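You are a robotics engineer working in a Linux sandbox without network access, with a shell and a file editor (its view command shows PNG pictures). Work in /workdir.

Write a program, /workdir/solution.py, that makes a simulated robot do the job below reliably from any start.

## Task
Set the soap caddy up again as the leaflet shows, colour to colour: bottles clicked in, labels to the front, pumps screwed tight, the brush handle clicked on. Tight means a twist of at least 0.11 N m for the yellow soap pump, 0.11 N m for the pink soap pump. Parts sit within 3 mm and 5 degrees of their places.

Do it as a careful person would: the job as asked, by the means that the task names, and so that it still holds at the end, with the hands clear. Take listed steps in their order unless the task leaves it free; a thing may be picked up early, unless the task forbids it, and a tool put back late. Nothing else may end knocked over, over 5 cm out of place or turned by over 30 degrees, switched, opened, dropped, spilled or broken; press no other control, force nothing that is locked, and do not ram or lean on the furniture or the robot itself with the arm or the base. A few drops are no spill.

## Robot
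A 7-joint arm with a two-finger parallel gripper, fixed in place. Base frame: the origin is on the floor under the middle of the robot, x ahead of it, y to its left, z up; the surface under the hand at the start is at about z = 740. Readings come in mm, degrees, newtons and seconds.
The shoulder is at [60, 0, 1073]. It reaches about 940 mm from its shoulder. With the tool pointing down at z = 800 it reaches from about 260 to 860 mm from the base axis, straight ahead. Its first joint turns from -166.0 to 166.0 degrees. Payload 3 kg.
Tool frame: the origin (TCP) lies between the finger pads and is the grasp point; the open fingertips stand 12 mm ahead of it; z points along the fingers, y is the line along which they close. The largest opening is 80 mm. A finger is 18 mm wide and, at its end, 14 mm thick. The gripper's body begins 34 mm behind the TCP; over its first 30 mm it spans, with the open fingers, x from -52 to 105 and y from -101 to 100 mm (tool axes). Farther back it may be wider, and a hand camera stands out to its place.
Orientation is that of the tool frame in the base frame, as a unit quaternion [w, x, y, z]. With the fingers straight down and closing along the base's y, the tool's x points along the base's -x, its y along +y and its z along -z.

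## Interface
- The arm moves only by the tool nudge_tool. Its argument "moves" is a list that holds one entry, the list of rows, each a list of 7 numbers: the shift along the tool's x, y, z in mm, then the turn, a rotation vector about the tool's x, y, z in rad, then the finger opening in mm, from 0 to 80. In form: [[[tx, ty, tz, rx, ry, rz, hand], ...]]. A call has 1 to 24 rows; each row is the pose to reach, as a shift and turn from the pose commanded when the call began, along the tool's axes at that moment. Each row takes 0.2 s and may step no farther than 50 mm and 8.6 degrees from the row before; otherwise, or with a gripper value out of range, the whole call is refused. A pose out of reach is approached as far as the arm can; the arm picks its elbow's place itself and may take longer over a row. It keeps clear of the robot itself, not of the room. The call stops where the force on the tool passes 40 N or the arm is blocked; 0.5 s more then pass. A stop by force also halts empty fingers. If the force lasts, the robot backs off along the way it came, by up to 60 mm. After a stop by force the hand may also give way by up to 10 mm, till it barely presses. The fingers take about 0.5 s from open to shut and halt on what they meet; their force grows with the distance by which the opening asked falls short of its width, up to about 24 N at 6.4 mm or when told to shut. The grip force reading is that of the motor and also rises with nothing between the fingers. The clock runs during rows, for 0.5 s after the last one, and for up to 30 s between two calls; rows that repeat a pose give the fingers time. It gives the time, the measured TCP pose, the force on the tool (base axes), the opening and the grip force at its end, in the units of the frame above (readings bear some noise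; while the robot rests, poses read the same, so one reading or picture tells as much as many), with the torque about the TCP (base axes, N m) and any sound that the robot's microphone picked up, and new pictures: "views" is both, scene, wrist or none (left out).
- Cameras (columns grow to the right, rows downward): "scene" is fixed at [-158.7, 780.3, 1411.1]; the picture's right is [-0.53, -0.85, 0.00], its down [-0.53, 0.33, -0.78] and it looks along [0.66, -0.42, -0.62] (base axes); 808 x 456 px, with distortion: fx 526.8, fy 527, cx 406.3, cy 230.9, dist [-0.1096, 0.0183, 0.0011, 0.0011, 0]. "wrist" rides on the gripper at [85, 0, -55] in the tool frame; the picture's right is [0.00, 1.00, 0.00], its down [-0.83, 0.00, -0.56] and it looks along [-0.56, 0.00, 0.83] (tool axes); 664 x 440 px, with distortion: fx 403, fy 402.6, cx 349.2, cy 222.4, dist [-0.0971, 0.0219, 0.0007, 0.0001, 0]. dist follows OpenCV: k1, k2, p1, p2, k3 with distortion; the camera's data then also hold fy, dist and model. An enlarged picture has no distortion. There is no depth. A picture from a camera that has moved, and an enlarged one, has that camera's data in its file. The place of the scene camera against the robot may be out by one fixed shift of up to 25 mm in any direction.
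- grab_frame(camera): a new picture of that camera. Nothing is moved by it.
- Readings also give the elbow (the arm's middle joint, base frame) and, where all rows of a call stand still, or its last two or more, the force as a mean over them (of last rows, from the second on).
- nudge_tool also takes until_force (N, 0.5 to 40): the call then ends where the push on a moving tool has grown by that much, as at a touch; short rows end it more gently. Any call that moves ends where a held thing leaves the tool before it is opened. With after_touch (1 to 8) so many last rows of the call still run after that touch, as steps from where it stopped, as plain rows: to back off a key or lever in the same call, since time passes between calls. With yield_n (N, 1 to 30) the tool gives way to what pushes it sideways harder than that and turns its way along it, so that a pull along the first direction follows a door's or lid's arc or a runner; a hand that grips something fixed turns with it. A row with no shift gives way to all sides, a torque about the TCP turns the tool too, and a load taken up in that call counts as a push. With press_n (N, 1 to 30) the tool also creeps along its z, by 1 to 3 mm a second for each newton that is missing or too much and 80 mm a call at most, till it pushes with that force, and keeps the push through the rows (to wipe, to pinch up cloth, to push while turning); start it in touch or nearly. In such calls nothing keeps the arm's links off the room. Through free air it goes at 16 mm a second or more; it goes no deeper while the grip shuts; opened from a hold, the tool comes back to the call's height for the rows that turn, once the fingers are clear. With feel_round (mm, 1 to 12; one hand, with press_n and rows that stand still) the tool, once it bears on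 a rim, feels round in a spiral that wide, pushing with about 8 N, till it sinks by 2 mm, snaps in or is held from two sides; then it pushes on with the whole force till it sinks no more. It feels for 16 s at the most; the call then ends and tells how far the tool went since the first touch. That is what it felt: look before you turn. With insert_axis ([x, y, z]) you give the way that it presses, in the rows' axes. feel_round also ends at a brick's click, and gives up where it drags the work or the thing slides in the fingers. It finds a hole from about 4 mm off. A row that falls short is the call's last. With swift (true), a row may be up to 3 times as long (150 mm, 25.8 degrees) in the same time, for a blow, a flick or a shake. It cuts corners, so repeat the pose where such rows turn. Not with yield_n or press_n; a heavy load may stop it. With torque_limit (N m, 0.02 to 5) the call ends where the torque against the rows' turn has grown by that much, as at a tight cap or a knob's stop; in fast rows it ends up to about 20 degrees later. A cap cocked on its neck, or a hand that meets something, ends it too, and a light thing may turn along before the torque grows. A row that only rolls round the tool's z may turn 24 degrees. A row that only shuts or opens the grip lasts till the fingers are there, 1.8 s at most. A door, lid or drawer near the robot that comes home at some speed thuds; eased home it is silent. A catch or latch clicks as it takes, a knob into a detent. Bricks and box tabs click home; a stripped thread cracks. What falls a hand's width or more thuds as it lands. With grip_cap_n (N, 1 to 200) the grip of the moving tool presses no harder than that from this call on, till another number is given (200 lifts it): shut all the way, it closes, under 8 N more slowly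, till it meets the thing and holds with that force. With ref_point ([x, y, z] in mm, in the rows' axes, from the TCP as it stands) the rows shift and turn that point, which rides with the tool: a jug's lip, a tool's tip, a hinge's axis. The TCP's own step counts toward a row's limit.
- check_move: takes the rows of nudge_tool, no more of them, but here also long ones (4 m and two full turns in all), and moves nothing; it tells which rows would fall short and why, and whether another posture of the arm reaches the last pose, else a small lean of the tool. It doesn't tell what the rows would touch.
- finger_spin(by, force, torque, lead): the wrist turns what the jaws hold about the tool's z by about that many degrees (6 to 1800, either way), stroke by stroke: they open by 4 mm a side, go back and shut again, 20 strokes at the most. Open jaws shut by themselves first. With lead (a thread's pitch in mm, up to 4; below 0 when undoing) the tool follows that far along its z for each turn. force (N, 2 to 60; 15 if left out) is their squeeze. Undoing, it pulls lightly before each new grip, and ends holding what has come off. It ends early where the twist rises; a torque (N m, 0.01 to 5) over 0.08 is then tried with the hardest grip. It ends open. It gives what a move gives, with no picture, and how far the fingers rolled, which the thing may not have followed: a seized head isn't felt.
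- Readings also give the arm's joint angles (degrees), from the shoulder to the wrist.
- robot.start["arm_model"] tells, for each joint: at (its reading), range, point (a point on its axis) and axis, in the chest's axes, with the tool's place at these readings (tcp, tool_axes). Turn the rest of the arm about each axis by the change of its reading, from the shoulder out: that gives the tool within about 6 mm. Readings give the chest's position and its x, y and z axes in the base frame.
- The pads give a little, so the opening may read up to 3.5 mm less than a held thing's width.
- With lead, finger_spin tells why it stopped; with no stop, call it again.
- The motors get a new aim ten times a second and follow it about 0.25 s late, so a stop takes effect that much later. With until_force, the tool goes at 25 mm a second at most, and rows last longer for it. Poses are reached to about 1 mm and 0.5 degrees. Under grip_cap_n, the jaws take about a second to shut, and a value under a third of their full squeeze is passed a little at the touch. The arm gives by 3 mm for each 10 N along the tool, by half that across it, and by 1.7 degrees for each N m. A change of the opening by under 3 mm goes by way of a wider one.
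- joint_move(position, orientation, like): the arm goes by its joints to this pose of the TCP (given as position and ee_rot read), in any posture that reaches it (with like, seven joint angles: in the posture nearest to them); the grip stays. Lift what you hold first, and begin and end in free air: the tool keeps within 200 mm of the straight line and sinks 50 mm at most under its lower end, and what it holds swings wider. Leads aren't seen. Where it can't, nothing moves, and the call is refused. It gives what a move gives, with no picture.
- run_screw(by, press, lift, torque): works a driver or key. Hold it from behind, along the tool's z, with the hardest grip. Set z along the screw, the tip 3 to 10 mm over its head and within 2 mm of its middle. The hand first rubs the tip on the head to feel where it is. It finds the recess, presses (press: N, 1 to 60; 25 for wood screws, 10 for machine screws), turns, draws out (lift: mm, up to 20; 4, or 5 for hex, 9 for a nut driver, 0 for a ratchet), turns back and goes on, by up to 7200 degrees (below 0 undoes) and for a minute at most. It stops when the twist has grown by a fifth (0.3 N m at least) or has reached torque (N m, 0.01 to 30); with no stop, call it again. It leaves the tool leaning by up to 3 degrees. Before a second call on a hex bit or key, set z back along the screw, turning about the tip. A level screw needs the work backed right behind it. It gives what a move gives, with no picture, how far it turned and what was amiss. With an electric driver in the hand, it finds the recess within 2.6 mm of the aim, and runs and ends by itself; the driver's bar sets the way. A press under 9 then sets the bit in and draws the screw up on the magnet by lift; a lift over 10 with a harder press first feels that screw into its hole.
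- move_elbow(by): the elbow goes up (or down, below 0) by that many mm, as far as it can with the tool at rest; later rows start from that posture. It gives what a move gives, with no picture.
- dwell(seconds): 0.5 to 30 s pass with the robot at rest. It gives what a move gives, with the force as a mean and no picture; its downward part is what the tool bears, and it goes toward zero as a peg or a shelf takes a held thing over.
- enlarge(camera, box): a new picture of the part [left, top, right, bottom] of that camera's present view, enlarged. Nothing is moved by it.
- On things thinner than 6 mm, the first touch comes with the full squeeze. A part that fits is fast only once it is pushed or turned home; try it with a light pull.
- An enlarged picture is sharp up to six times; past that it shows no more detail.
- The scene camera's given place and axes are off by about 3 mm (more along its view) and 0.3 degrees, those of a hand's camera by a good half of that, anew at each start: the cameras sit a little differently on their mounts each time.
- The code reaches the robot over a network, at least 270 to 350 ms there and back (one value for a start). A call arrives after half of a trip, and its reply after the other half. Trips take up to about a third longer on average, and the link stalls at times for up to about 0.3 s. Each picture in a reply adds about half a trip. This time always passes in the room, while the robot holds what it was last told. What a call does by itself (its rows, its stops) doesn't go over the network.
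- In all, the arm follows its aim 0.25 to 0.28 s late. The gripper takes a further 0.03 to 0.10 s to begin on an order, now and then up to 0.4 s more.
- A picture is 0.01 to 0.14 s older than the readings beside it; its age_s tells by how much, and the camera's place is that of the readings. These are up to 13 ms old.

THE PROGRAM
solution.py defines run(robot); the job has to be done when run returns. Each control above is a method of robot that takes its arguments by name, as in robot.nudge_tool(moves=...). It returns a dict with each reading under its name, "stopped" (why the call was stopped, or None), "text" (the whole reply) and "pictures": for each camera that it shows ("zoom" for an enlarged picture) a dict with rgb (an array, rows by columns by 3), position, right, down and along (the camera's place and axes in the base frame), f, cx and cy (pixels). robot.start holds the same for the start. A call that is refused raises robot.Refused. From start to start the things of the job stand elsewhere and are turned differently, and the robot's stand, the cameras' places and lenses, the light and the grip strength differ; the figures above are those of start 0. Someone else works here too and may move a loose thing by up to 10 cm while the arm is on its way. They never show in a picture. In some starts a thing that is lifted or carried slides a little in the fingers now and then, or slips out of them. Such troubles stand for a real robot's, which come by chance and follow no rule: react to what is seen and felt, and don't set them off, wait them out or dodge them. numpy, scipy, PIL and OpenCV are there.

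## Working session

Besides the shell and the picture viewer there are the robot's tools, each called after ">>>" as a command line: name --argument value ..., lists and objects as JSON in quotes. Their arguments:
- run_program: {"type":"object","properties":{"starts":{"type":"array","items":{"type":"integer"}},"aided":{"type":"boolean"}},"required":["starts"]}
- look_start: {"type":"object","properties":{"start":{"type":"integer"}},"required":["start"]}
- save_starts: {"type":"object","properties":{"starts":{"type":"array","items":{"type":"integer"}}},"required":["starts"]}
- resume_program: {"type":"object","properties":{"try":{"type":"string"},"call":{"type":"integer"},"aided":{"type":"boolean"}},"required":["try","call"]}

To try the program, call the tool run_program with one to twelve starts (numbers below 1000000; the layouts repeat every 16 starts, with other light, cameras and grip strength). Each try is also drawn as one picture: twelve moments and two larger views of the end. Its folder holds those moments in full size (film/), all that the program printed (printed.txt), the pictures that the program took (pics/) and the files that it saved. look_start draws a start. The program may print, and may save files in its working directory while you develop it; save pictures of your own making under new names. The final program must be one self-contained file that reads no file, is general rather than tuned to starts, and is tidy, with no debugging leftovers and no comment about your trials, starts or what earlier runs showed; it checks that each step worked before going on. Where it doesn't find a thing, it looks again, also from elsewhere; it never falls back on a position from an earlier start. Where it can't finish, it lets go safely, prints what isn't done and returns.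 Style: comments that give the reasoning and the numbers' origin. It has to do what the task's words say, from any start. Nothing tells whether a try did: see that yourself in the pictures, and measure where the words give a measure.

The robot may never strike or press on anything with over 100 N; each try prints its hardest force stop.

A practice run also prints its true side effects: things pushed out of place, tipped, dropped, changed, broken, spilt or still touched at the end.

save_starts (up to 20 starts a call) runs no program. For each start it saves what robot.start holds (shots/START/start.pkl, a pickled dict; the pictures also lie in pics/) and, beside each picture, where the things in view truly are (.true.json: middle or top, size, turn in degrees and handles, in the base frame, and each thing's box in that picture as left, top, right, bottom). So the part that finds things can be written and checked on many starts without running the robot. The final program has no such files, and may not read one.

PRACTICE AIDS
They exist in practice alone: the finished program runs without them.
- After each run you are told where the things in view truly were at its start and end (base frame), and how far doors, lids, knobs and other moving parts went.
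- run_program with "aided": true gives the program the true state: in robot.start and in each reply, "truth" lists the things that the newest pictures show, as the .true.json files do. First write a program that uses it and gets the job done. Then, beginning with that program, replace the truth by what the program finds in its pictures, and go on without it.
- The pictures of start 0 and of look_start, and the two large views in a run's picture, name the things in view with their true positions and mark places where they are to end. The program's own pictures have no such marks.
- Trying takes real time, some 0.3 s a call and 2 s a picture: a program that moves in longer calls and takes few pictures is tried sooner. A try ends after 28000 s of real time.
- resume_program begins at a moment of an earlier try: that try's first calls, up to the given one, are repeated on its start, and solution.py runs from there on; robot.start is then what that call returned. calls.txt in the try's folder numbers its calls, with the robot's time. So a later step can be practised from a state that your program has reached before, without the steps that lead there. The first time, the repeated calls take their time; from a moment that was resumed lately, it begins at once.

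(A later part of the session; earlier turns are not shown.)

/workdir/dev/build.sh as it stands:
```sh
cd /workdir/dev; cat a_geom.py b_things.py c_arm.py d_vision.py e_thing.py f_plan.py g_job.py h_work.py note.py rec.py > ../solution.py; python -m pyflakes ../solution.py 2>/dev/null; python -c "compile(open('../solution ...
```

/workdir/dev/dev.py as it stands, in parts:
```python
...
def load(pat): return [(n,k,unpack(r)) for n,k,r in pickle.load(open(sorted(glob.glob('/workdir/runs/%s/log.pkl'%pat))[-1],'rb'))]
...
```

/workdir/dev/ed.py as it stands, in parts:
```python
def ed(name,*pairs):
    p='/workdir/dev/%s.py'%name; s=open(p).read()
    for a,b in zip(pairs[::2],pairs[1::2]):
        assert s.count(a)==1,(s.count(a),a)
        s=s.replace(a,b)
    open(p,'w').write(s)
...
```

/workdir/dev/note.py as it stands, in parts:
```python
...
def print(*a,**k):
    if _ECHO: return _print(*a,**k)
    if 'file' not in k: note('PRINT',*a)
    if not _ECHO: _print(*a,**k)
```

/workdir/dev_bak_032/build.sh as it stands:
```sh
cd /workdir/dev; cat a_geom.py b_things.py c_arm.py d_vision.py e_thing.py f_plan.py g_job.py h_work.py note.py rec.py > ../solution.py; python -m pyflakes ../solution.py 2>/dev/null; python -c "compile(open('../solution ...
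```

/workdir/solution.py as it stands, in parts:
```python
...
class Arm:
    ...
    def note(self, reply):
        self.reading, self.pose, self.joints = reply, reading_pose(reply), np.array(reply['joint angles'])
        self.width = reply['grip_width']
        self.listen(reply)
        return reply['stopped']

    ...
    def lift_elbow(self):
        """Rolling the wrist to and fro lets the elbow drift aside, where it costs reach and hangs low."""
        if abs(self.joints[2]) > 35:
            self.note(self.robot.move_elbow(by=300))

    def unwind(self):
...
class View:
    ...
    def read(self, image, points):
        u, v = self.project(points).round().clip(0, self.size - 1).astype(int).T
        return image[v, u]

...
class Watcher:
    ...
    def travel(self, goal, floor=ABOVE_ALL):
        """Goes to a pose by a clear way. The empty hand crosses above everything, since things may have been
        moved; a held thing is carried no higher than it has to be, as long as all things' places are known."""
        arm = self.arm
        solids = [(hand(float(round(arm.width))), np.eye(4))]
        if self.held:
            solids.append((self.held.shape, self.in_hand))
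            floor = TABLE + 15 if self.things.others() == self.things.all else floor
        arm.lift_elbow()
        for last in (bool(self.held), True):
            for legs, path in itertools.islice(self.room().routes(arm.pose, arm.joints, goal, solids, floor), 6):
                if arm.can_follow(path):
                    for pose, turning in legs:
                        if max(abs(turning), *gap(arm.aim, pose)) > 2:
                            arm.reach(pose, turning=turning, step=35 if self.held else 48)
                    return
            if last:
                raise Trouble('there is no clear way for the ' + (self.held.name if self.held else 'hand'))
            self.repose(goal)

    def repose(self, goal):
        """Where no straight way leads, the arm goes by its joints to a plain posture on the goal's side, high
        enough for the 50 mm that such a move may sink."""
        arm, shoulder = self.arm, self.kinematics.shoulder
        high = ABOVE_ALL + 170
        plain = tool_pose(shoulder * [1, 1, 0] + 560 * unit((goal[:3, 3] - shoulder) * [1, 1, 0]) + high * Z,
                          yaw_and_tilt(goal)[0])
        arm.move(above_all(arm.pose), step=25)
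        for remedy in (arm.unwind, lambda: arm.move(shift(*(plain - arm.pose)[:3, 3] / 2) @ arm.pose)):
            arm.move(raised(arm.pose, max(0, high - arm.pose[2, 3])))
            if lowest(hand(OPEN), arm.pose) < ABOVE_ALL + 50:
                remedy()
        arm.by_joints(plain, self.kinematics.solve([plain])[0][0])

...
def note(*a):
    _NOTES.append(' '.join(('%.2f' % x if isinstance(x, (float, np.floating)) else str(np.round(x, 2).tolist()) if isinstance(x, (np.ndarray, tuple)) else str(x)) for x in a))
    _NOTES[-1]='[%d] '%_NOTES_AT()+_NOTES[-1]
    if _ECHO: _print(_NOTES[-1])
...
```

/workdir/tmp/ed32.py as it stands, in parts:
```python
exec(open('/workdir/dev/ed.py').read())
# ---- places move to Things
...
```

```bash
cd /workdir; sed -n 270,520p dev/h_work.py
```

```text
        the thread will turn it. A pump that is on already is undone first."""
        for _ in range(14):
            if not self.sits_on(pump, bottle) or self.turned.get(pump, 0) <= 0:
                break
            self.stroke(pump, bottle, -20 - self.turned[pump])
            sunk = self.read_thread(pump, bottle)
            if sunk > max(0, self.turned[pump]) + 180:
                self.turned[pump] = sunk
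        else:
            raise Trouble('the %s does not come off' % pump.name)
        self.turned.pop(pump, None)
        self.astray.discard(pump)
        self.facing.discard(pump)
        self.bring(pump, [bottle.pose @ shift(z=COLLAR_LOOSE) @ turn(Z, self.thread)], [self.things.caddy, bottle])
        self.turned[pump] = 0.0

    def read_thread(self, pump, bottle):
        """Measures a pump on its bottle, and tells by its height how many degrees it has gone down the thread.
        Which way it faces is known better from the wrist's turning than from so close a view."""
        view, way = self.look(), pump.pose[:3, :3]
        for base in (self.things.caddy, bottle):
            self.track(base, view)
        self.confirm(pump, view, mm=3)
        self.refine(pump, [view], np.array([0.3, 0.3, 1, 0.1, 0.1, 0]))
        pump.pose[:3, :3] = way
        note('thread', self.turned[pump], (bottle.pose[2, 3] + COLLAR_LOOSE - pump.pose[2, 3]) / THREAD_SINK, heading(pump.pose[:3, 0]), heading(bottle.pose[:3, 0]))
        return (bottle.pose[2, 3] + COLLAR_LOOSE - pump.pose[2, 3]) / THREAD_SINK

    def plan_stroke(self, pump, wanted):
        """The grasp, clear of the spout and along the pump's axis, from which the wrist turns farthest."""
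        room, options = self.room(pump), []
        steps = np.copysign(np.arange(0, min(300, abs(wanted) + 15), 15), wanted)
        low, high = self.kinematics.limits[:, 6]
        for yaw in (90, 270, 65, 115, 245, 295):
            grasp = grasps((0, 0, 17.5), 34, [yaw], leans=[0], backs=[0])[0]
            tools = pump.pose @ grasp.pose @ np.array([turn(Z, by) for by in steps])
            (q,), (spare,) = self.kinematics.solve(tools[:1])
            if spare > 5 and room.visit(tools[0], grasp, 55, 3) < np.inf:
                free = [low + 12 < q[6] + by < high - 12 and room.clearance(hand(spread(34)), [tool]) > 5
                        for by, tool in zip(steps, tools)]
                options.append((min(abs(wanted), 15 * ((free + [False]).index(False) - 1)), grasp))
        by, grasp = max(options, key=lambda option: option[0], default=(0, None))
        if by <= 0:
            raise Trouble('there is no room to turn the ' + pump.name)
        return grasp, np.copysign(by, wanted)

    def stroke(self, pump, bottle, wanted):
        """Takes a pump by its collar and turns it along its thread by as much of so many degrees as the wrist
        allows. Tells whether it came to be tight."""
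        self.know(pump)
        arm, pump.fast = self.arm, False
        self.pressed.pop(bottle, None)
        sunk = THREAD_SINK * np.clip(self.turned[pump], 0, THREAD_TURN)
        pump.pose = shift(*bottle.pose[:3, 3]) @ shift(z=COLLAR_LOOSE - sunk) @ turn(Z, heading(pump.pose[:3, 0]))
        grasp, by = self.plan_stroke(pump, wanted)
        tool, arm.asked = pump.pose @ grasp.pose, spread(grasp.width)
        self.travel(above_all(tool))
        if arm.creep(tool):
            pump.forget()
            raise Trouble('the fingers touched the ' + pump.name)
        arm.settle(tool)
        self.close_on(pump, grasp)
        start, stopped, count = arm.pose, False, self.turned[pump]
        if by < 0:
            self.roll(-6, 1.5)
            self.roll(by + 6, 10)
        else:                                  # a stop comes a quarter of a second late: short rows near the end
            ends = np.clip(self.thread + np.array([-np.inf, -120, -12, 12, np.inf]) - count, 0, by)
            stopped = any(map(self.roll, np.diff(ends), (10, 4, 1, 4)))
        rolled = wrap(heading(start[:3, 0]) - heading(arm.pose[:3, 0]) - by / 2) + by / 2
        self.turned[pump] += rolled
        pump.pose, pump.views = pump.pose @ turn(Z, -rolled) @ shift(z=-THREAD_SINK * rolled), []
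        note('stroke', by, self.turned[pump], stopped, arm.reading['force'], arm.reading['wrist_torque'], arm.heard)
        tight = stopped and self.tighten()
        arm.grip(spread(grasp.width))
        arm.reach(above_all(arm.aim), step=25)
        return tight

    def roll(self, by, step):
        """Turns clockwise, seen from above, and sinks with the thread; tells whether the twist rose."""
        while abs(by) > 0.1:
            part = np.clip(by, -24 * step, 24 * step)
            rows = min(24, int(np.ceil(abs(part) / step)))
            twists = np.arange(1, rows + 1)[:, None] / rows * [0, 0, part * THREAD_SINK, 0, 0, np.radians(part)]
            if self.arm.nudge(twists, **({'torque_limit': TIGHT + TWIST_NOISE} if by > 0 else {})):
                return True
            by -= part
        return False

    def tighten(self):
        """Goes on in steps of 0.6 degrees, each worth up to 0.2 N m, till the twist is enough beyond doubt.
        The pads may slip at little more than is asked; then it takes the mean of many readings to tell."""
        felt = []
        for _ in range(24):
            self.arm.nudge([[0, 0, 0, 0, 0, np.radians(0.6)]] * 2)
            felt.append(self.arm.twist)
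            counts = np.arange(1, len(felt) + 1)
            if (np.cumsum(felt[::-1]) / counts > TIGHT + 4 * TWIST_NOISE / np.sqrt(counts)).any():
                note('tighten', np.array(felt))
                return True
        note('not tight', np.array(felt))
        return False

    def screw(self, pump, bottle):
        """Turns the pump down stroke by stroke till it is tight. It has to come off again if it doesn't sink
        with its turning, or jams on the way."""
        for _ in range(12):
            tight = self.stroke(pump, bottle, max(60, self.thread + 30 - self.turned[pump]))
            sunk = self.read_thread(pump, bottle)
            if sunk < (THREAD_TURN if tight else min(self.turned[pump], THREAD_TURN)) - 350:
                self.astray.add(pump)
                raise Trouble('the %s does not follow its thread' % pump.name)
            if tight:
                pump.fast = True
                return
        raise Trouble('the %s does not get tight' % pump.name)

    @staticmethod
    def spout_off(pump, bottle):
        return wrap(heading(pump.pose[:3, 0]) - heading(bottle.pose[:3, 0]))

    def check_spout(self, pump, bottle):
        """Looks from two sides, and at need from two more, where the tight pump's spout has come to stand. If it
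        is astray, the pump has to be started anew, that much farther round."""
        views = []
        for _ in range(2):
            for _ in range(2):
                views.append(self.look_at(pump, views))
            self.review(views)
            pump.views = views
            self.refine(bottle, views, STANDING, mm=1.5)
            for _ in range(2):                 # the colours find the spout to 2 degrees, its edges to one
                self.tell_way(pump)
                self.refine(pump, views, mm=3)
            short = self.spout_off(pump, bottle)
            note('tight', short, self.thread)
            if abs(short) < 4.5:
                return self.facing.add(pump)
        self.thread -= short if abs(short) > 9 else short / 2
        self.astray.add(pump)
        raise Trouble('the spout is %.0f degrees off' % short)

    def click_again(self, bottle, pump):
        """Handling a pump makes its bottle's catch pop open, so the bottle is taken from the side, under the
        pump, and pressed home again. A catch that still holds stays silent. The pads also square the bottle up,
        to within a degree; its play in the socket takes up a part of what the spout is off."""
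        arm = self.arm
        holds = [g for z, cost in ((78, 0), (68, 0.5), (84, 1)) for g in grasps(
            (0, 0, z), 54, range(0, 360, 90), cost, leans=(38, -38, 46, -46, 54, -54, 62, -62), backs=(14, 20, 26))]
        plan = self.choose(bottle, holds=holds)
        if not plan:
            raise Trouble('there is no way to press the ' + bottle.name)
        note('side', plan.cost, np.degrees(yaw_and_tilt(plan.grasp.pose)[1]), plan.grasp.pose[:3, 3])
        self.approach(bottle, plan.grasp)
        share = np.clip(self.spout_off(pump, bottle) / 3, -1.5, 1.5)
        square = self.things.place_of(bottle) @ turn(Z, 1 - share) @ inverse(bottle.pose)
        arm.reach(square @ arm.aim)
        arm.heard = []
        self.close_on(bottle, plan.grasp)
        for force in (7, 12, 17):
            if not arm.snapped:
                arm.press(force, rows=8)
                note('again', force, arm.reading['force'], arm.heard)
        arm.grip(spread(plan.grasp.width))
        arm.reach(arm.pose @ shift(z=-way_out(bottle, plan.grasp)), step=10)
        if arm.snapped or not arm.heard:
            self.pressed[bottle] = arm.pops
        for thing in (bottle, pump):
            thing.pose, thing.views = square @ thing.pose, []
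        self.review([self.look()])

    def inspect(self):
        """Measures the finished caddy from three sides, with every part free to be off in any way. A part that
        seems to be off is looked at closely before that is believed."""
        things, views = self.things, []
        for _ in range(3):
            views.append(self.look_at(things.caddy, views, distance=400, above=45))
        self.review(views)
        self.refine(things.caddy, views)
        for part in filter(lambda thing: thing.holds, things.others()):
            start, part.views = shift(*(things.place_of(part) - part.pose)[:3, 3]) @ part.pose, list(views)
            for closer in (False, True, True):
                if closer:
                    part.views.append(self.look_at(part, part.views[3:]))
                part.pose = start
                fit({part: leeway(1.5, 2, TUMBLED)}, part.views, things.others(part))
                note('inspect', part.name, part.off(things.place_of(part)), self.borne_out(part, part.views))
                if things.in_place(part):
                    break
            if self.borne_out(part, part.views) < 0.45:
                part.forget()
                raise Trouble('the %s does not show in its place' % part.name)
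        self.inspected = True

    def steps(self):
        """Looking comes first, then the leaflet's order."""
        things, at, partial = self.things, self.things.in_place, functools.partial
        pairs = list(zip(things.pumps.values(), things.bottles.values()))

        def placing(thing, done, base=None, click=False):
            return Step('%s %s' % (thing.name, 'clicked in place' if click else 'in place'), done,
                        partial(self.set_in, thing, base, click))

        def found(thing):                      # the job can be done without the leaflet and the stand
            spare = thing in (things.leaflet, things.stand) and self.failures[thing.name + ' found'] > 1
            return spare or thing.pose is not None and (thing.way_known or not thing.spouted)

        steps = [Step('the table looked over', lambda: self.calibrated, self.look_round)]
        steps += [Step(thing.name + ' found', partial(found, thing), partial(self.know, thing)) for thing in things.all]
        steps += [placing(thing, lambda t=thing: at(t) and (t.seated or t is not things.rack), base)
                  for thing, base in ((things.rack, None), (things.sponge, things.rack), (things.head, None))]
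        steps += [placing(bottle, lambda p=pump, b=bottle: at(b) and (b.fast or self.sits_on(p, b)), click=True)
                  for pump, bottle in pairs]
        for pump, bottle in pairs:
            steps += [Step(pump.name + ' on its bottle', partial(self.started, pump, bottle),
                           partial(self.start_pump, pump, bottle)),
                      Step(pump.name + ' tight', lambda p=pump: p.fast, partial(self.screw, pump, bottle)),
                      Step(pump.name + ' facing the front', lambda p=pump: p in self.facing,
                           partial(self.check_spout, pump, bottle))]
        steps += [Step(bottle.name + ' still clicked in', lambda b=bottle: self.pressed.get(b) == self.arm.pops,
                       partial(self.click_again, bottle, pump)) for pump, bottle in pairs]
        steps.append(placing(things.handle, lambda: at(things.handle) and things.handle.fast, things.head, True))
        return steps + [Step('the result checked', lambda: self.inspected, self.inspect)]

    def work(self):
        """Always does the first step that isn't done, so that what comes undone is made good. It gives up
        when a step has failed seven times, and tells which steps are left."""
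        steps = self.steps()
        for _ in range(100):
            step = next((step for step in steps if not step.done()), None)
            if step is None or self.failures[step.name] == 7:
                break
            self.inspected, self.sought = False, None
            try:
                step.do()
            except (Trouble, self.robot.Refused) as trouble:
                print('%s: %s' % (step.name, trouble))
                if self.sought and self.failures[step.name]:
                    self.sought.spoilt.append(self.grasp)
                self.free_hand()
            self.failures[step.name] += not step.done()
            note('done', step.name, step.done())
        self.free_hand()
        return [step.name for step in steps if not step.done()]


def run(robot):
    missing = Job(robot).work()
    print('Not done: ' + ', '.join(missing) if missing else 'The caddy is set up.')
```

```bash
cd /workdir; cat dev/e_thing.py dev/f_plan.py dev/note.py dev/rec.py
```

```text
# ---------------------------------------------------------------------------
# What is known of each thing, and the ways to hold it
# ---------------------------------------------------------------------------

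# pose: the tool in the thing's frame; width: what the fingers should find; cost: 0 for the best way
Grasp = collections.namedtuple('Grasp', 'pose width cost')
ROUND = range(0, 360, 15)
LEANS = (0, 10, -10, 20, -20, 32, -32, 45, -45, 58, -58, 70, -70, 80, -80)


def turns(count):
    return np.array([turn(Z, k * 360 / count) for k in range(count)])


def grasps(point, width, yaws, cost=0.0, leans=LEANS, backs=(0, 6)):
    """The hand leans only about the line along which it closes, so that the pads lie flat. It may stay a
    few mm back, to keep the fingertips off what lies below."""
    return [Grasp(shift(*point) @ turn(Z, yaw) @ turn(Y, lean) @ DOWN @ shift(z=-back), width,
                  cost + abs(lean) / 15 + (back / 4 if min(backs) == 0 else 0))
            for yaw in yaws for lean in leans for back in backs]


class Thing:
    """colour is the one to search for; lookalikes are the turns that leave the outline much the same;
    same are those that change nothing; height is the level at which the origin stands at the start;
    depth is how much higher than in its place it stands if it meets the place's rim."""

    def __init__(self, name, pieces, colour, holds=(), lookalikes=1, same=1, height=TABLE, depth=12.0, spacing=3.0,
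                 printed=False):
        self.name, self.shape, self.colour, self.printed = name, Shape(pieces, spacing), colour, printed
        self.marks, self.holds, self.height, self.depth = Marks(self.shape), holds, height, depth
        self.lookalikes, self.same = turns(lookalikes), turns(same)
        self.spouted = lookalikes > 4
        self.lever = 0.7 * self.shape.radius
        self.pose = None                       # None while it isn't known
        self.likely = []                       # poses to try first when looking for it
        self.views = []                        # those taken since it last moved
        self.way_known = False                 # whether its lookalikes are told apart
        self.lifted = False                    # whether the hand has had it, so that it may be anywhere
        self.seated = False                    # set in by the hand, which felt it go home
        self.fast = False                      # clicked in, or screwed tight
        self.spoilt = []                       # grasps with which something has gone wrong

    @property
    def middle(self):
        return apply(self.pose, self.shape.middle)

    @property
    def upright(self):
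        return angle(self.pose[:3, 2], Z) < 8

    def covers(self, point, margin=0):
        """Whether a point is over its foot."""
        return self.pose is not None and \
            (np.abs(apply(inverse(self.pose), point)[:2]) < self.shape.corners.max(0)[:2] + margin).all()

    def off(self, goal):
        """How far it is from a pose: its middle in mm, and in degrees."""
        turned = angle(self.pose[:3, 2], goal[:3, 2]) if len(self.same) > 4 else \
            min(gap(self.pose @ S, goal)[1] for S in self.same)
        return np.linalg.norm(self.middle - apply(goal, self.shape.middle)), turned

    def forget(self):
        if self.pose is not None:
            self.likely = [self.pose] + self.likely[:2]
        self.pose, self.views, self.way_known = None, [], False


class Things:
    def __init__(self):
        across, along = (0, 180), (90, 270)
        self.leaflet = Thing('leaflet', leaflet_pieces(), GREY, spacing=8, printed=True)
        self.caddy = Thing('caddy', caddy_pieces(), GREY, lookalikes=2)
        self.stand = Thing('drying stand', stand_pieces(), WOOD, same=2)
        # The rack is held across its two top bars, or at need by the legs of one hoop.
        self.rack = Thing('rack', rack_pieces(), GREY, same=2, depth=8, spacing=2, holds=(
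            [grasp for x in (0, -12, 12, -23, 23) for grasp in grasps((x, 0, 41), 44, across, abs(x) / 12)]
            + grasps((0, -17, 26), 64, along, 5) + grasps((0, 17, 26), 64, along, 5)))
        # Fingertips 43 mm over the sponge's foot stay above the rack's bars.
        self.sponge = Thing('sponge', sponge_pieces(), PURPLE, lookalikes=2, holds=(
            grasps((0, 0, 55), 27, across, backs=(0, 2)) + grasps((0, 0, 44), 27, across, 2)
            + grasps((0, 0, 42), 74, along, 3) + grasps((-22, 0, 44), 27, across, 4)
            + grasps((22, 0, 44), 27, across, 4)))
        # The cup's rim comes 20 mm up the brush head, and the pads take the wood above it.
        self.head = Thing('brush head', head_pieces(), WOOD, same=24, holds=(
            grasps((0, 0, 33), 42, ROUND, backs=(0, 3)) + grasps((0, 0, 25), 42, ROUND, 2)))
        self.handle = Thing('brush handle', handle_pieces(), WOOD, same=24, height=TABLE + 8, holds=(
            grasps((0, 0, 97), 25, ROUND, backs=(0,)) + grasps((0, 0, 85), 25, ROUND, 2, backs=(0, 6))))
        self.bottles, self.pumps = {}, {}
        for colour, word in ((YELLOW, 'yellow'), (PINK, 'pink')):
            self.bottles[colour] = Thing(word + ' bottle', bottle_pieces(colour), colour, lookalikes=4, holds=(
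                grasps((0, 0, 83), 54, across + along) + grasps((0, 0, 72), 54, across + along, 1, backs=(0, 8, 14))))
            # At 17 mm up the collar the pump's head stays 3 mm clear of the hand's body. A pump that lies with
            # its spout up can only be taken by its head.
            self.pumps[colour] = Thing(word + ' pump', pump_pieces(colour), colour, lookalikes=90, spacing=2,
                                       height=TABLE + SHELF, depth=5, holds=(
                grasps((0, 0, 17), 34, ROUND, backs=(0,)) + grasps((0, 0, 11), 34, ROUND, 1, backs=(0, 5))
                + grasps((0, 0, 41), 23, ROUND, 5, backs=(0, 4, 8))))
        # Large and plainly coloured things come first: what they account for can't mislead the later ones.
        self.all = [self.leaflet, self.caddy, *self.bottles.values(), self.sponge, self.stand, *self.pumps.values(),
                    self.handle, self.head, self.rack]

    def others(self, *but):
        return [thing for thing in self.all if thing.pose is not None and thing not in but]

    def hangs(self, thing):
        """A pump or the handle may hang in any of the stand's holes."""
        if self.stand.pose is None or thing.height == TABLE:
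            return []
        return [self.stand.pose @ shift(x, 0, thing.height - TABLE) for x in STAND_HOLES]

    def place_of(self, part):
        """Where the leaflet shows a part."""
        places = {self.rack: (TRAY, 0, 0), self.sponge: (TRAY, 0, RACK_PLATE), self.head: (CUP, 0, 0),
                  self.handle: (CUP, 0, STUD_SEAT)}
        for colour, x in SOCKET.items():
            places[self.bottles[colour]], places[self.pumps[colour]] = (x, 0, 0), (x, 0, COLLAR_TIGHT)
        return self.caddy.pose @ shift(z=FLOOR) @ shift(*places[part])

    def in_place(self, part):
        """Within the task's 3 mm and 5 degrees. The rims leave a part that was felt to go home less play than
        that, except for the sponge; so what pictures show beyond it, up to half as much again, is their error."""
        if part.pose is None or self.caddy.pose is None:
            return False
        mm, degrees = np.array(part.off(self.place_of(part))) / (1.5 if part.seated and part is not self.sponge else 1)
        return mm < 3 and degrees < 5


# ---------------------------------------------------------------------------
# Planning: ways to hold and to go that are in reach and keep clear
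# ---------------------------------------------------------------------------

FAR = 25.0                                     # clearances are told up to this
ABOVE_ALL = TABLE + 190                        # the tallest thing, a loose pump on its bottle, ends 168 mm up
CAMERA_ELEVATION = 55.8                        # of the hand's camera while the tool points down
HAND_CAMERA = shift(85, 0, -55) @ turn(Y, CAMERA_ELEVATION - 90) @ turn(Z, 90)

Plan = collections.namedtuple('Plan', 'grasp goal cost')


def spread(width):
    """The opening with which to come and go: 6 mm to spare on each side."""
    return min(OPEN, width + 12.0)


def lowest(solid, pose):
    return (solid.corners @ pose[2, :3]).min() + pose[2, 3]


def raised(pose, by):
    return shift(z=by) @ pose


def above_all(pose):
    """The pose, raised till the whole hand is above everything."""
    return raised(pose, max(0, ABOVE_ALL - lowest(hand(OPEN), pose)))


def eye_pose(target, azimuth, elevation, distance):
    """The tool's pose from which its camera looks at a point."""
    pose = tool_pose((0, 0, 0), azimuth, (0, np.radians(elevation - CAMERA_ELEVATION)))
    camera = pose @ HAND_CAMERA
    return shift(*(target - distance * camera[:3, 2] - camera[:3, 3])) @ pose


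def way_out(thing, grasp):
    """How far the open hand goes back along its fingers till they are clear of the thing."""
    points = apply(inverse(grasp.pose), thing.shape.cloud)
    return max(30.0, 12 + 10 - points[np.abs(points[:, 0]) < 20, 2].min())


class Room:
    """The obstacles: the table, some things, and the scene camera, which stands near the arm."""

    def __init__(self, things, kinematics, camera):
        self.kinematics, self.camera = kinematics, camera
        self.clouds = [(thing.middle, thing.shape.radius, apply(thing.pose, thing.shape.cloud).astype(np.float32))
                       for thing in things]
        self.high = np.vstack([camera] + [cloud[cloud[:, 2] > TABLE + 60][::6] for _, _, cloud in self.clouds])

    def clearance(self, solid, poses):
        """The least distance of a solid from the obstacles over some poses."""
        least, low, high = FAR, solid.corners.min(0), solid.corners.max(0)
        for pose in poses:
            least = min(least, lowest(solid, pose) - TABLE)
            back, centre = inverse(pose).astype(np.float32), apply(pose, solid.middle)
            for middle, radius, cloud in self.clouds:
                if least > 0 and np.linalg.norm(middle - centre) < radius + solid.radius + least:
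                    points = cloud @ back[:3, :3].T + back[:3, 3]
                    points = points[((points > low - least) & (points < high + least)).all(1)]
                    least = min(least, solid.distance(points).min(initial=FAR))
            if least <= 0:
                break
        return least

    def arm_clear(self, postures):
        for q in postures:
            for a, b, radius in self.kinematics.links(q):
                along = ((self.high - a) @ (b - a) / ((b - a) @ (b - a))).clip(0, 1)
                distance = np.linalg.norm(self.high - a - along[:, None] * (b - a), axis=1) - radius
                if distance.min() < 10 or distance[0] < 70 or min(a[2], b[2]) < TABLE + radius + 10:
                    return False
        return True

    def headroom(self, thing, pose, margin=9.0):
        """How far above a pose the thing is clear of all that stands round it."""
        for by in np.arange(160.0, 0, -4):
            if self.clearance(thing.shape, [raised(pose, by)]) < margin:
                return by + 4
        return 12.0

    def visit(self, tool, grasp, back, least):
        """The cost of the hand's coming to a pose and leaving it, with and without the thing."""
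        open_hand, out = hand(spread(grasp.width)), tool @ shift(z=-back)
        rise = np.arange(0, max(1, ABOVE_ALL - lowest(open_hand, out)), 30)
        clear = self.clearance(open_hand, [tool, tool @ shift(z=-back / 2)] + [raised(out, by) for by in rise])
        if clear >= least:
            clear = min(clear, self.clearance(hand(grasp.width), [raised(tool, by) for by in (15, 40, 75)]))
        return np.inf if clear < least else 4 * max(0, 1 - clear / 12) ** 2

    def reach(self, tools, back=45):
        """The cost of each pose to the arm, which also has to be able to draw back from it and to rise."""
        tools = np.asarray(tools)
        q, spare = self.kinematics.solve(tools)
        if back:
            for poses in (shift(z=80) @ tools, [above_all(tool) for tool in tools @ shift(z=-back)]):
                spare = np.minimum(spare, self.kinematics.solve(poses, q, rounds=12)[1])
        lean = np.degrees(np.arccos(-tools[:, 2, 2].clip(-1, 1)))
        return np.where((spare > 5) & (lean < 85), np.maximum(0, 20 - spare) / 6 + (lean / 45) ** 2, np.inf), q

    def plans(self, thing, goals=None, holds=None):
        """Ways to take a thing and, if goals are given, to set it down at one of them; the best first."""
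        holds = [g for g in holds or thing.holds if (thing.pose @ g.pose)[2, 2] < -0.4]
        if not holds:
            return
        reach, postures = self.reach([thing.pose @ g.pose for g in holds])
        # Costs are only worked out for what is first in the queue, and put it back by as much.
        queue = [(g.cost + r + 1.5 * sum(max(gap(g.pose, other.pose)) < 16 for other in thing.spoilt), k, None, False)
                 for k, (g, r) in enumerate(zip(holds, reach)) if r < np.inf]
        heapq.heapify(queue)
        count, visits = itertools.count(), {}
        while queue:
            cost, k, place, checked = heapq.heappop(queue)
            grasp = holds[k]
            if checked:
                yield Plan(grasp, place and goals[place[1]], cost)
            elif place is None:
                own = thing.shape.cloud
                if hand(grasp.width + 4).distance(apply(inverse(grasp.pose), own)).min() < 1:
                    continue
                cost += self.visit(thing.pose @ grasp.pose, grasp, way_out(thing, grasp), 2.0)
                if cost == np.inf or not self.arm_clear([postures[k]]):
                    continue
                if goals is None:
                    heapq.heappush(queue, (cost, k, (), True))
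                    continue
                for j, (r, q) in enumerate(zip(*self.reach(np.asarray(goals) @ grasp.pose))):
                    if r < np.inf:
                        rolled = abs(q[6] - postures[k][6]) / 400
                        heapq.heappush(queue, (cost + r + rolled, k, (next(count), j, q), False))
            else:
                tool = goals[place[1]] @ grasp.pose
                key = (*tool[:3].round(1).ravel(), grasp.width)
                if key not in visits:
                    visits[key] = self.visit(tool, grasp, way_out(thing, grasp), 0.5) \
                        if self.arm_clear([place[2]]) else np.inf
                if visits[key] < np.inf:
                    heapq.heappush(queue, (cost + visits[key], k, place, True))

    def routes(self, start, q, goal, solids, floor):
        """Ways up, across and down, each leg as (pose, degrees turned); the lowest and shortest first.
        solids ride with the tool, and cross with their lowest points above the floor."""
        level = max(pose[2, 3] + max(0, *(floor - lowest(solid, pose @ at) for solid, at in solids))
                    for pose in (start, goal))
        inward = unit((self.kinematics.shoulder - (start + goal)[:3, 3] / 2) * [1, 1, 0])
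        short = wrap(yaw_and_tilt(goal)[0] - yaw_and_tilt(start)[0])
        turnings = short, short - np.copysign(360, short)
        for rise, aside, turning in itertools.product((0, 25, 50, 85, 130, 200), (0, 90, -90), turnings):
            up, over = (raised(pose, level + rise - pose[2, 3]) for pose in (start, goal))
            legs = [(up, 0), (over, turning), (goal, 0)]
            if aside:                          # all the turning is done at a place nearer in or farther out
                via = (up + over)[:3, 3] / 2 + aside * inward
                before, after = (shift(*(via - pose[:3, 3])) @ pose for pose in (up, over))
                legs[1:2] = [(before, 0), (after, turning), (over, 0)]
            paths = [sampled(a, *leg) for a, leg in zip([start] + [pose for pose, _ in legs], legs)]
            crossing = sum(paths[1:-1], [])
            if all(self.clearance(solid, [pose @ at for pose in crossing]) >= 10 for solid, at in solids) \
                    and all(self.clearance(solid, [pose @ at for pose in paths[-1]]) >= 1 for solid, at in solids):
                postures = self.kinematics.follow(q, sum(paths, []))
                if postures is not None and self.arm_clear(postures[::2]):
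                    yield legs, sum(paths, [])


def note(*a):
    _NOTES.append(' '.join(('%.2f' % x if isinstance(x, (float, np.floating)) else str(np.round(x, 2).tolist()) if isinstance(x, (np.ndarray, tuple)) else str(x)) for x in a))
    _NOTES[-1]='[%d] '%_NOTES_AT()+_NOTES[-1]
    if _ECHO: _print(_NOTES[-1])
_NOTES=[]; _ECHO=False; _NOTES_AT=lambda:0; _print=print
def print(*a,**k):
    if _ECHO: return _print(*a,**k)
    if 'file' not in k: note('PRINT',*a)
    if not _ECHO: _print(*a,**k)


# ---- dev only: record all calls and replies
import pickle as _pk, time as _tm, traceback as _tb, copy as _cp
class _Rec:
    def __init__(s, r): s._r=r; s.states={}; s.start=r.start; s.Refused=r.Refused; s.log=[('start',{},s._pack(r.start))]
    def _pack(s, rep):
        rep=dict(rep)
        if rep.get('pictures'): rep['pictures']={k:dict(p,rgb=cv2.imencode('.png',p['rgb'])[1].tobytes()) for k,p in rep['pictures'].items()}
        return rep
    def __getattr__(s, n):
        f=getattr(s._r,n)
        def g(**kw):
            if _JOBS: s.states[len(s.log)]=_state(_JOBS[-1])
            try: rep=f(**kw)
            except s.Refused as e:
                s.log.append((n,kw,{'refused':str(e)})); print('REFUSED',n,e); raise
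            s.log.append((n,kw,s._pack(rep))); return rep
        return g
_JOBS=[]; _init=Job.__init__
def _job_init(self,robot): _init(self,robot); _JOBS.append(self)
Job.__init__=_job_init
def _state(J): return dict(things={t.name:(t.pose,t.way_known,t.fast) for t in J.things.all},cams={k:c.correction for k,c in J.cameras.items()},held=J.held and J.held.name,in_hand=J.in_hand,grasp=J.grasp and tuple(J.grasp),sought=J.sought and J.sought.name)
_run=run
def run(robot):
    global _NOTES_AT
    r=_Rec(robot); _NOTES_AT=lambda:len(r.log)-1; t=_tm.process_time()
    try: _run(r)
    except BaseException: _tb.print_exc(file=__import__('sys').stdout)
    finally:
        open('notes.txt','w').write('\n'.join(_NOTES)+'\n'); _pk.dump(r.log,open('log.pkl','wb')); _pk.dump(r.states,open('states.pkl','wb')); print('calls',len(r.log)-1,'cpu %.0f'%(_tm.process_time()-t))
```

```bash
cd /workdir; export OMP_NUM_THREADS=1 OPENBLAS_NUM_THREADS=1; cat tmp/t16.py; cat > tmp/t23.py <<'E'
import pickle,sys,glob,numpy as np
for d in sorted(glob.glob('/workdir/runs/033_start*')):
    log=pickle.load(open(d+'/log.pkl','rb'))
    q=np.array([r['joint angles'] for n,k,r in log if 'joint angles' in r])
    print(d[-12:], 'q3 range',q[:,2].min().round(),q[:,2].max().round(),'q2 min',q[:,1].min().round(),'q1',q[:,0].min().round(),q[:,0].max().round(),'n|q3|>70',(abs(q[:,2])>70).sum(), 'elbow', sum(n=='move_elbow' for n,k,r in log),'jm',sum(n=='joint_move' for n,k,r in log))
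E
python tmp/t23.py
```

```text
exec(open('/workdir/dev/dev.py').read()); boot(globals())
run,a,b=sys.argv[1],int(sys.argv[2]),int(sys.argv[3]); log=rawload(run)
for i in range(a,b+1):
    show(log,i,i)
    r=log[i][2]
    if 'joint angles' in r and len(sys.argv)>4: _print('      q',np.round(r['joint angles']).tolist())
    if log[i][0]=='check_move': _print('      ',r.get('text','')[:200].replace('\n',' '))
/033_start32 q3 range -80.0 81.0 q2 min -11.0 q1 -42.0 115.0 n|q3|>70 7 elbow 17 jm 0
/033_start34 q3 range -71.0 41.0 q2 min -31.0 q1 -11.0 104.0 n|q3|>70 2 elbow 12 jm 0
/033_start35 q3 range -68.0 32.0 q2 min -46.0 q1 12.0 129.0 n|q3|>70 0 elbow 5 jm 0
/033_start38 q3 range -152.0 43.0 q2 min -54.0 q1 -3.0 163.0 n|q3|>70 35 elbow 11 jm 1
/033_start40 q3 range -72.0 15.0 q2 min -20.0 q1 16.0 113.0 n|q3|>70 1 elbow 11 jm 0
/033_start42 q3 range -116.0 50.0 q2 min -52.0 q1 2.0 158.0 n|q3|>70 13 elbow 9 jm 0
/033_start45 q3 range -126.0 94.0 q2 min -35.0 q1 -44.0 163.0 n|q3|>70 76 elbow 30 jm 2
/033_start46 q3 range -46.0 32.0 q2 min -25.0 q1 5.0 97.0 n|q3|>70 0 elbow 7 jm 0
/033_start47 q3 range -54.0 46.0 q2 min -24.0 q1 3.0 100.0 n|q3|>70 0 elbow 5 jm 0
s/033_start5 q3 range -64.0 60.0 q2 min -43.0 q1 -2.0 115.0 n|q3|>70 0 elbow 7 jm 0
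```

```bash
cd /workdir; export OMP_NUM_THREADS=1 OPENBLAS_NUM_THREADS=1; cat > tmp/t24.py <<'E'
import pickle,sys,glob,numpy as np
d=sys.argv[1]; a,b=int(sys.argv[2]),int(sys.argv[3])
log=pickle.load(open('/workdir/runs/'+d+'/log.pkl','rb'))
last=None
for i,(n,k,r) in enumerate(log):
    if a<=i<=b and 'joint angles' in r and n not in('grab_frame','check_move'):
        q=np.round(r['joint angles']).astype(int)
        if last is None or abs(q-last).max()>8 or n=='move_elbow':
            print(i,n[:6],np.round(r['position']).astype(int).tolist(),q.tolist(),np.round(r['elbow']).astype(int).tolist()); last=q
E
python tmp/t24.py 033_start45 0 500 | awk 'NR<=75'; grep PRINT runs/033_start45/notes.txt
```

```text
0 start [105, 462, 1024] [71, -11, 13, 138, 3, 53, 82] [47, 23, 1397]
2 nudge_ [105, 461, 1184] [69, -18, 13, 121, 4, 77, 81] [36, -12, 1398]
3 nudge_ [527, 150, 1183] [50, 1, -32, 98, 0, 101, 0] [140, 28, 1387]
6 nudge_ [577, 344, 1183] [56, 20, -28, 77, 8, 94, -5] [188, 125, 1345]
11 nudge_ [374, 376, 1184] [66, 1, -16, 98, 0, 101, 0] [115, 66, 1388]
14 nudge_ [308, 568, 1185] [76, 18, -12, 77, 3, 94, -2] [120, 167, 1350]
19 nudge_ [126, 487, 1182] [83, 1, -1, 98, 0, 101, 0] [72, 88, 1387]
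22 nudge_ [449, 249, 1182] [70, -21, -32, 121, -11, 78, -48] [84, -60, 1392]
23 nudge_ [447, 251, 980] [70, -9, -37, 142, -8, 46, -51] [115, -3, 1393]
25 move_e [448, 251, 980] [70, -9, -37, 142, -8, 46, -51] [115, -3, 1393]
27 nudge_ [405, 325, 979] [68, -6, -25, 140, -3, 46, 15] [107, 25, 1396]
28 nudge_ [361, 401, 981] [69, -1, -16, 134, 0, 47, 84] [108, 61, 1389]
31 nudge_ [419, 400, 980] [71, 5, -23, 127, 3, 49, -4] [126, 88, 1384]
32 nudge_ [478, 400, 980] [59, 12, -16, 118, 4, 51, -89] [154, 108, 1367]
33 nudge_ [535, 401, 981] [48, 18, -9, 109, 3, 54, -172] [186, 121, 1348]
36 nudge_ [578, 275, 980] [42, 17, -19, 109, 19, 64, -136] [203, 94, 1354]
41 nudge_ [713, 275, 949] [32, 43, -18, 74, 23, 76, -140] [303, 124, 1252]
45 nudge_ [658, 290, 964] [52, 28, -31, 100, 25, 55, -81] [225, 141, 1317]
46 nudge_ [604, 304, 964] [69, 26, -44, 108, 22, 55, -15] [182, 158, 1331]
48 move_e [604, 303, 964] [61, 23, -35, 108, 16, 54, -11] [191, 142, 1335]
50 nudge_ [647, 311, 964] [46, 28, -21, 98, 12, 56, -84] [231, 135, 1319]
51 nudge_ [690, 319, 963] [33, 34, -8, 86, 5, 60, -156] [272, 125, 1288]
54 nudge_ [742, 265, 964] [23, 52, -6, 53, 9, 88, -162] [340, 111, 1203]
59 nudge_ [687, 244, 966] [33, 29, -16, 94, 17, 60, -110] [260, 104, 1311]
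60 nudge_ [632, 220, 966] [48, 20, -29, 111, 12, 52, -47] [206, 104, 1347]
63 nudge_ [676, 252, 965] [38, 28, -19, 98, 10, 56, -104] [243, 114, 1314]
64 nudge_ [720, 283, 965] [29, 36, -8, 82, 5, 62, -160] [288, 113, 1280]
67 nudge_ [61, 547, 965] [82, 8, 8, 126, -2, 47, 26] [65, 120, 1372]
71 nudge_ [62, 547, 876] [82, 17, 8, 128, -4, 35, 27] [70, 171, 1353]
72 nudge_ [60, 546, 812] [82, 26, 7, 127, -6, 28, 28] [79, 209, 1325]
80 nudge_ [471, 373, 840] [48, 23, -5, 126, 4, 32, -2] [198, 142, 1330]
90 nudge_ [471, 376, 941] [49, 12, -7, 123, 2, 47, 0] [162, 102, 1364]
91 nudge_ [430, 132, 942] [39, -15, -20, 156, -8, 39, -83] [74, -27, 1398]
94 nudge_ [431, 132, 827] [40, 7, -19, 157, 8, 17, -95] [164, 52, 1379]
101 nudge_ [430, 131, 887] [40, -6, -22, 157, -5, 28, -86] [114, 6, 1394]
102 nudge_ [470, 376, 887] [58, 18, -15, 126, 8, 38, -4] [170, 133, 1351]
107 nudge_ [470, 373, 814] [55, 27, -12, 126, 10, 29, -6] [197, 165, 1317]
112 nudge_ [469, 372, 942] [57, 11, -14, 125, 4, 44, -1] [156, 101, 1366]
113 nudge_ [120, 439, 941] [74, -6, 8, 147, 2, 39, 14] [63, 48, 1396]
116 nudge_ [122, 440, 875] [73, 4, 9, 148, -1, 28, 14] [80, 98, 1384]
117 nudge_ [120, 439, 809] [79, 15, 3, 148, -3, 18, 15] [86, 157, 1357]
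125 nudge_ [222, 303, 825] [64, 1, -2, 166, 0, 12, -6] [103, 78, 1389]
126 nudge_ [222, 301, 825] [64, 1, -2, 166, 1, 14, 35] [101, 78, 1387]
127 nudge_ [410, 322, 825] [53, 16, -10, 142, 7, 23, 12] [169, 126, 1356]
136 nudge_ [410, 322, 942] [53, -1, -11, 141, 0, 40, 17] [116, 55, 1388]
137 nudge_ [391, 627, 942] [58, 36, 6, 86, -4, 58, -52] [190, 217, 1282]
142 nudge_ [392, 626, 823] [59, 46, 4, 87, -4, 47, -51] [200, 245, 1234]
148 nudge_ [515, 598, 894] [50, 48, 4, 72, -4, 60, -60] [241, 222, 1221]
149 nudge_ [514, 598, 895] [59, 48, -9, 73, 8, 59, 8] [221, 240, 1224]
150 nudge_ [530, 426, 896] [54, 27, -12, 109, 8, 44, -4] [204, 162, 1319]
161 nudge_ [439, 519, 941] [52, 24, 2, 105, -1, 51, -61] [185, 163, 1328]
166 nudge_ [440, 519, 822] [52, 36, 2, 106, -2, 38, -60] [215, 201, 1280]
172 nudge_ [362, 281, 894] [32, -4, 11, 154, 0, 30, -178] [103, 45, 1396]
176 nudge_ [365, 283, 849] [32, 5, 11, 153, -1, 23, -178] [140, 68, 1379]
182 nudge_ [363, 281, 940] [32, -10, 12, 152, 4, 39, -181] [69, 22, 1400]
183 nudge_ [458, 296, 942] [24, 2, 12, 137, -1, 40, -101] [136, 50, 1387]
184 nudge_ [553, 310, 942] [28, 15, 4, 119, -2, 46, -22] [199, 80, 1357]
185 nudge_ [648, 324, 942] [35, 29, -7, 97, 4, 54, 53] [252, 119, 1309]
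190 nudge_ [642, 325, 839] [36, 38, -7, 100, 6, 42, 52] [273, 141, 1274]
193 nudge_ [644, 324, 919] [36, 30, -8, 99, 5, 51, 52] [251, 126, 1304]
197 nudge_ [533, 430, 966] [32, 22, 11, 104, -6, 54, -32] [218, 117, 1333]
201 nudge_ [534, 430, 883] [32, 30, 11, 106, -8, 45, -31] [246, 136, 1306]
209 nudge_ [535, 430, 942] [20, 26, 24, 105, -13, 52, -102] [240, 105, 1323]
212 nudge_ [533, 429, 876] [56, 31, -15, 107, 11, 44, 92] [208, 176, 1306]
217 nudge_ [534, 429, 942] [45, 24, -3, 106, 1, 50, 8] [205, 141, 1331]
218 nudge_ [533, 429, 943] [33, 24, 10, 106, -5, 51, -78] [223, 123, 1329]
221 nudge_ [533, 429, 874] [62, 32, -22, 106, 16, 45, 89] [196, 192, 1301]
226 nudge_ [532, 430, 942] [51, 24, -10, 106, 5, 51, 6] [201, 149, 1329]
227 nudge_ [532, 430, 942] [39, 24, 4, 106, -2, 50, -80] [212, 131, 1330]
230 nudge_ [532, 429, 873] [70, 34, -30, 106, 22, 46, 85] [180, 206, 1297]
235 nudge_ [533, 430, 942] [58, 24, -17, 106, 9, 51, 3] [187, 160, 1326]
236 nudge_ [532, 430, 942] [46, 24, -4, 106, 2, 50, -81] [204, 136, 1330]
239 nudge_ [532, 430, 871] [76, 37, -37, 106, 29, 47, 82] [165, 221, 1287]
243 move_e [532, 429, 941] [74, 28, -36, 106, 20, 53, 87] [162, 188, 1320]
245 nudge_ [533, 430, 942] [59, 25, -19, 106, 10, 51, 3] [187, 165, 1324]
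[273] PRINT pink pump on its bottle: the pink pump has shifted
[372] PRINT pink pump facing the front: the spout is -11 degrees off
[521] PRINT pink pump facing the front: the spout is 9 degrees off
[676] PRINT pink pump facing the front: the spout is -12 degrees off
[887] PRINT The caddy is set up.
```

```bash
cd /workdir; export OMP_NUM_THREADS=1 OPENBLAS_NUM_THREADS=1; python - <<'E'
exec(open('/workdir/dev/ed.py').read())
ed('c_arm','''        if abs(self.joints[2]) > 35:
            self.note(self.robot.move_elbow(by=300))
''','''        if 35 < abs(self.joints[2]) < 90:      # farther round, lifting it would wind the shoulder up
            self.note(self.robot.move_elbow(by=300))
''')
ed('g_job','''        arm.lift_elbow()
        for last in''','''        arm.lift_elbow()
        if abs(arm.joints[2]) > 70 and not self.held:
            self.repose(goal)
        for last in''','''        """Where no straight way leads, the arm goes by its joints to a plain posture on the goal's side, high
        enough for the 50 mm that such a move may sink."""''','''        """Where no straight way leads, or the shoulder is wound up, the arm goes by its joints to a plain posture
        on the goal's side, high enough for the 50 mm that such a move may sink."""''')
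E
cat dev/ed.py; bash dev/build.sh; wc -l solution.py; cat dev/b_things.py
```

```text
def ed(name,*pairs):
    p='/workdir/dev/%s.py'%name; s=open(p).read()
    for a,b in zip(pairs[::2],pairs[1::2]):
        assert s.count(a)==1,(s.count(a),a)
        s=s.replace(a,b)
    open(p,'w').write(s)
def swap(name,start,end,new):
    p='/workdir/dev/%s.py'%name; s=open(p).read(); assert s.count(start)==1,(s.count(start),start); a=s.index(start); b=s.index(end,a+1) if end else len(s)
    open(p,'w').write(s[:a]+new+s[b:])
2090 solution.py


# ---------------------------------------------------------------------------
# The things, as measured in pictures. Each has its origin in the middle of its
# foot and z up; its front (colour strips, label, spout, purple side) is at -y.
# ---------------------------------------------------------------------------

GREY, WOOD, BRISTLE, YELLOW, PINK, PURPLE, DARK, BLUE, UNKNOWN = range(9)
FLOOR = 14.0                                   # the caddy's floor, on which all parts stand
SOCKET = {YELLOW: -113.0, PINK: 113.0}         # places along the caddy
TRAY, CUP = -31.0, 50.0
RACK_PLATE = 4.0
SHELF = 82.0                                   # the drying stand's top, on which the collars rest
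STAND_HOLES = (-55.0, 0.0, 55.0)
LEVELS = TABLE + np.array([0, FLOOR, FLOOR + RACK_PLATE])
COLLAR_LOOSE, COLLAR_TIGHT = 106.0, 98.0       # a pump's collar over its bottle's foot
STUD_SEAT = 36.0                               # the handle's foot over the brush head's


def painted(colour, *pieces):
    return [(piece, colour) for piece in pieces]


def caddy_pieces():
    def rim(outline, thickness, top, chamfer):
        return wall(outline, [(0, FLOOR - 1), (thickness, FLOOR - 1), (thickness, top), (chamfer, top),
                              (0, top - chamfer)])

    pieces = painted(GREY, block((-155, 155), (-50, 50), (2, FLOOR), 1.8), *rim(oblong(TRAY, 39, 23), 5, 22, 2),
                     *rim(lathe((22.2, 0), at=(CUP, 0))[:, :2], 4, 34, 2))
    for colour, x in SOCKET.items():
        pieces += painted(GREY, *rim(oblong(x, 28, 28), 6, 40, 3.3))
        pieces += painted(colour, block((x - 22, x + 22), (-22, 22), (FLOOR - 1, FLOOR + 0.3)),
                          block((x - 30, x + 30), (-50.3, -49), (4, 12)))
    return pieces


def stand_pieces():
    return painted(WOOD, block((-85, 85), (-35, 35), (0, 7.5), 1.5), block((-85, 85), (-25, 25), (74.3, SHELF)),
                   block((-85, -77.2), (-25, 25), (7, 75)), block((77.2, 85), (-25, 25), (7, 75)))


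def leaflet_pieces():
    return painted(GREY, apply(shift(y=-95) @ turn(X, -29.5), block((-211, 211), (0, 3), (0, 304))),
                   block((-211, 211), (-95, 95), (0, 3)))


def rack_pieces():
    pieces = [block((-37.5, 37.5), (-21.8, 21.8), (0, 3.6), 1)]
    for side in (-1, 1):
        pieces.append(rod((-28.5, side * 20.5, 43.5), (28.5, side * 20.5, 43.5), 2))
        for end in (-1, 1):
            knee = (end * 30, side * 17, 33.6)
            pieces += [rod((end * 30, side * 17, 3), knee, 2), rod(knee, (end * 28.5, side * 20.5, 43.5), 2)]
    return painted(GREY, *pieces)


def sponge_pieces():
    return [(block((-37, 37), (-13.5, 6.6), (0, 56), 3.5), PURPLE), (block((-37, 37), (6.6, 13.7), (0, 56), 2.4), DARK)]


def head_pieces():
    return [(lathe((20.7, 0), (17.4, 20)), BRISTLE), (lathe((21, 20), (21, 30.4), (8, 36), sides=32), WOOD),
            (lathe((4.5, 35), (4.5, 45.5), (3, 47), sides=16), GREY)]


def bottle_pieces(colour):
    return painted(colour, block((-27, 27), (-27, 27), (0, 93.4), 5), lathe((15, 93), (12.3, 99)),
                   lathe((12.3, 94), (12.3, 112))) + [(block((-22, 22), (-27.3, -26), (36, 76)), GREY)]


def pump_pieces(colour):
    """The origin is at the collar's lower rim."""
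    return [(lathe((17, 0), (17, 17.9), (13.5, 20.8), sides=32), colour)] + painted(
        GREY, lathe((4, 20), (4, 36), sides=16), lathe((11.4, 35), (11.4, 46), (6.9, 47.8)),
        rod((0, -8, 42.6), (0, -29.3, 42.6), 2.6), rod((0, -29.3, 42.6), (0, -35.1, 36.1), 2.6),
        lathe((2.9, -70), (2.9, 1), sides=12))


def handle_pieces():
    return [(lathe((9.7, 0), (9.7, 13.5)), GREY),
            (lathe((10.1, 13.5), (11.5, 50), (12.6, 100), (12.2, 108.6), (7.8, 116)), WOOD)]
```

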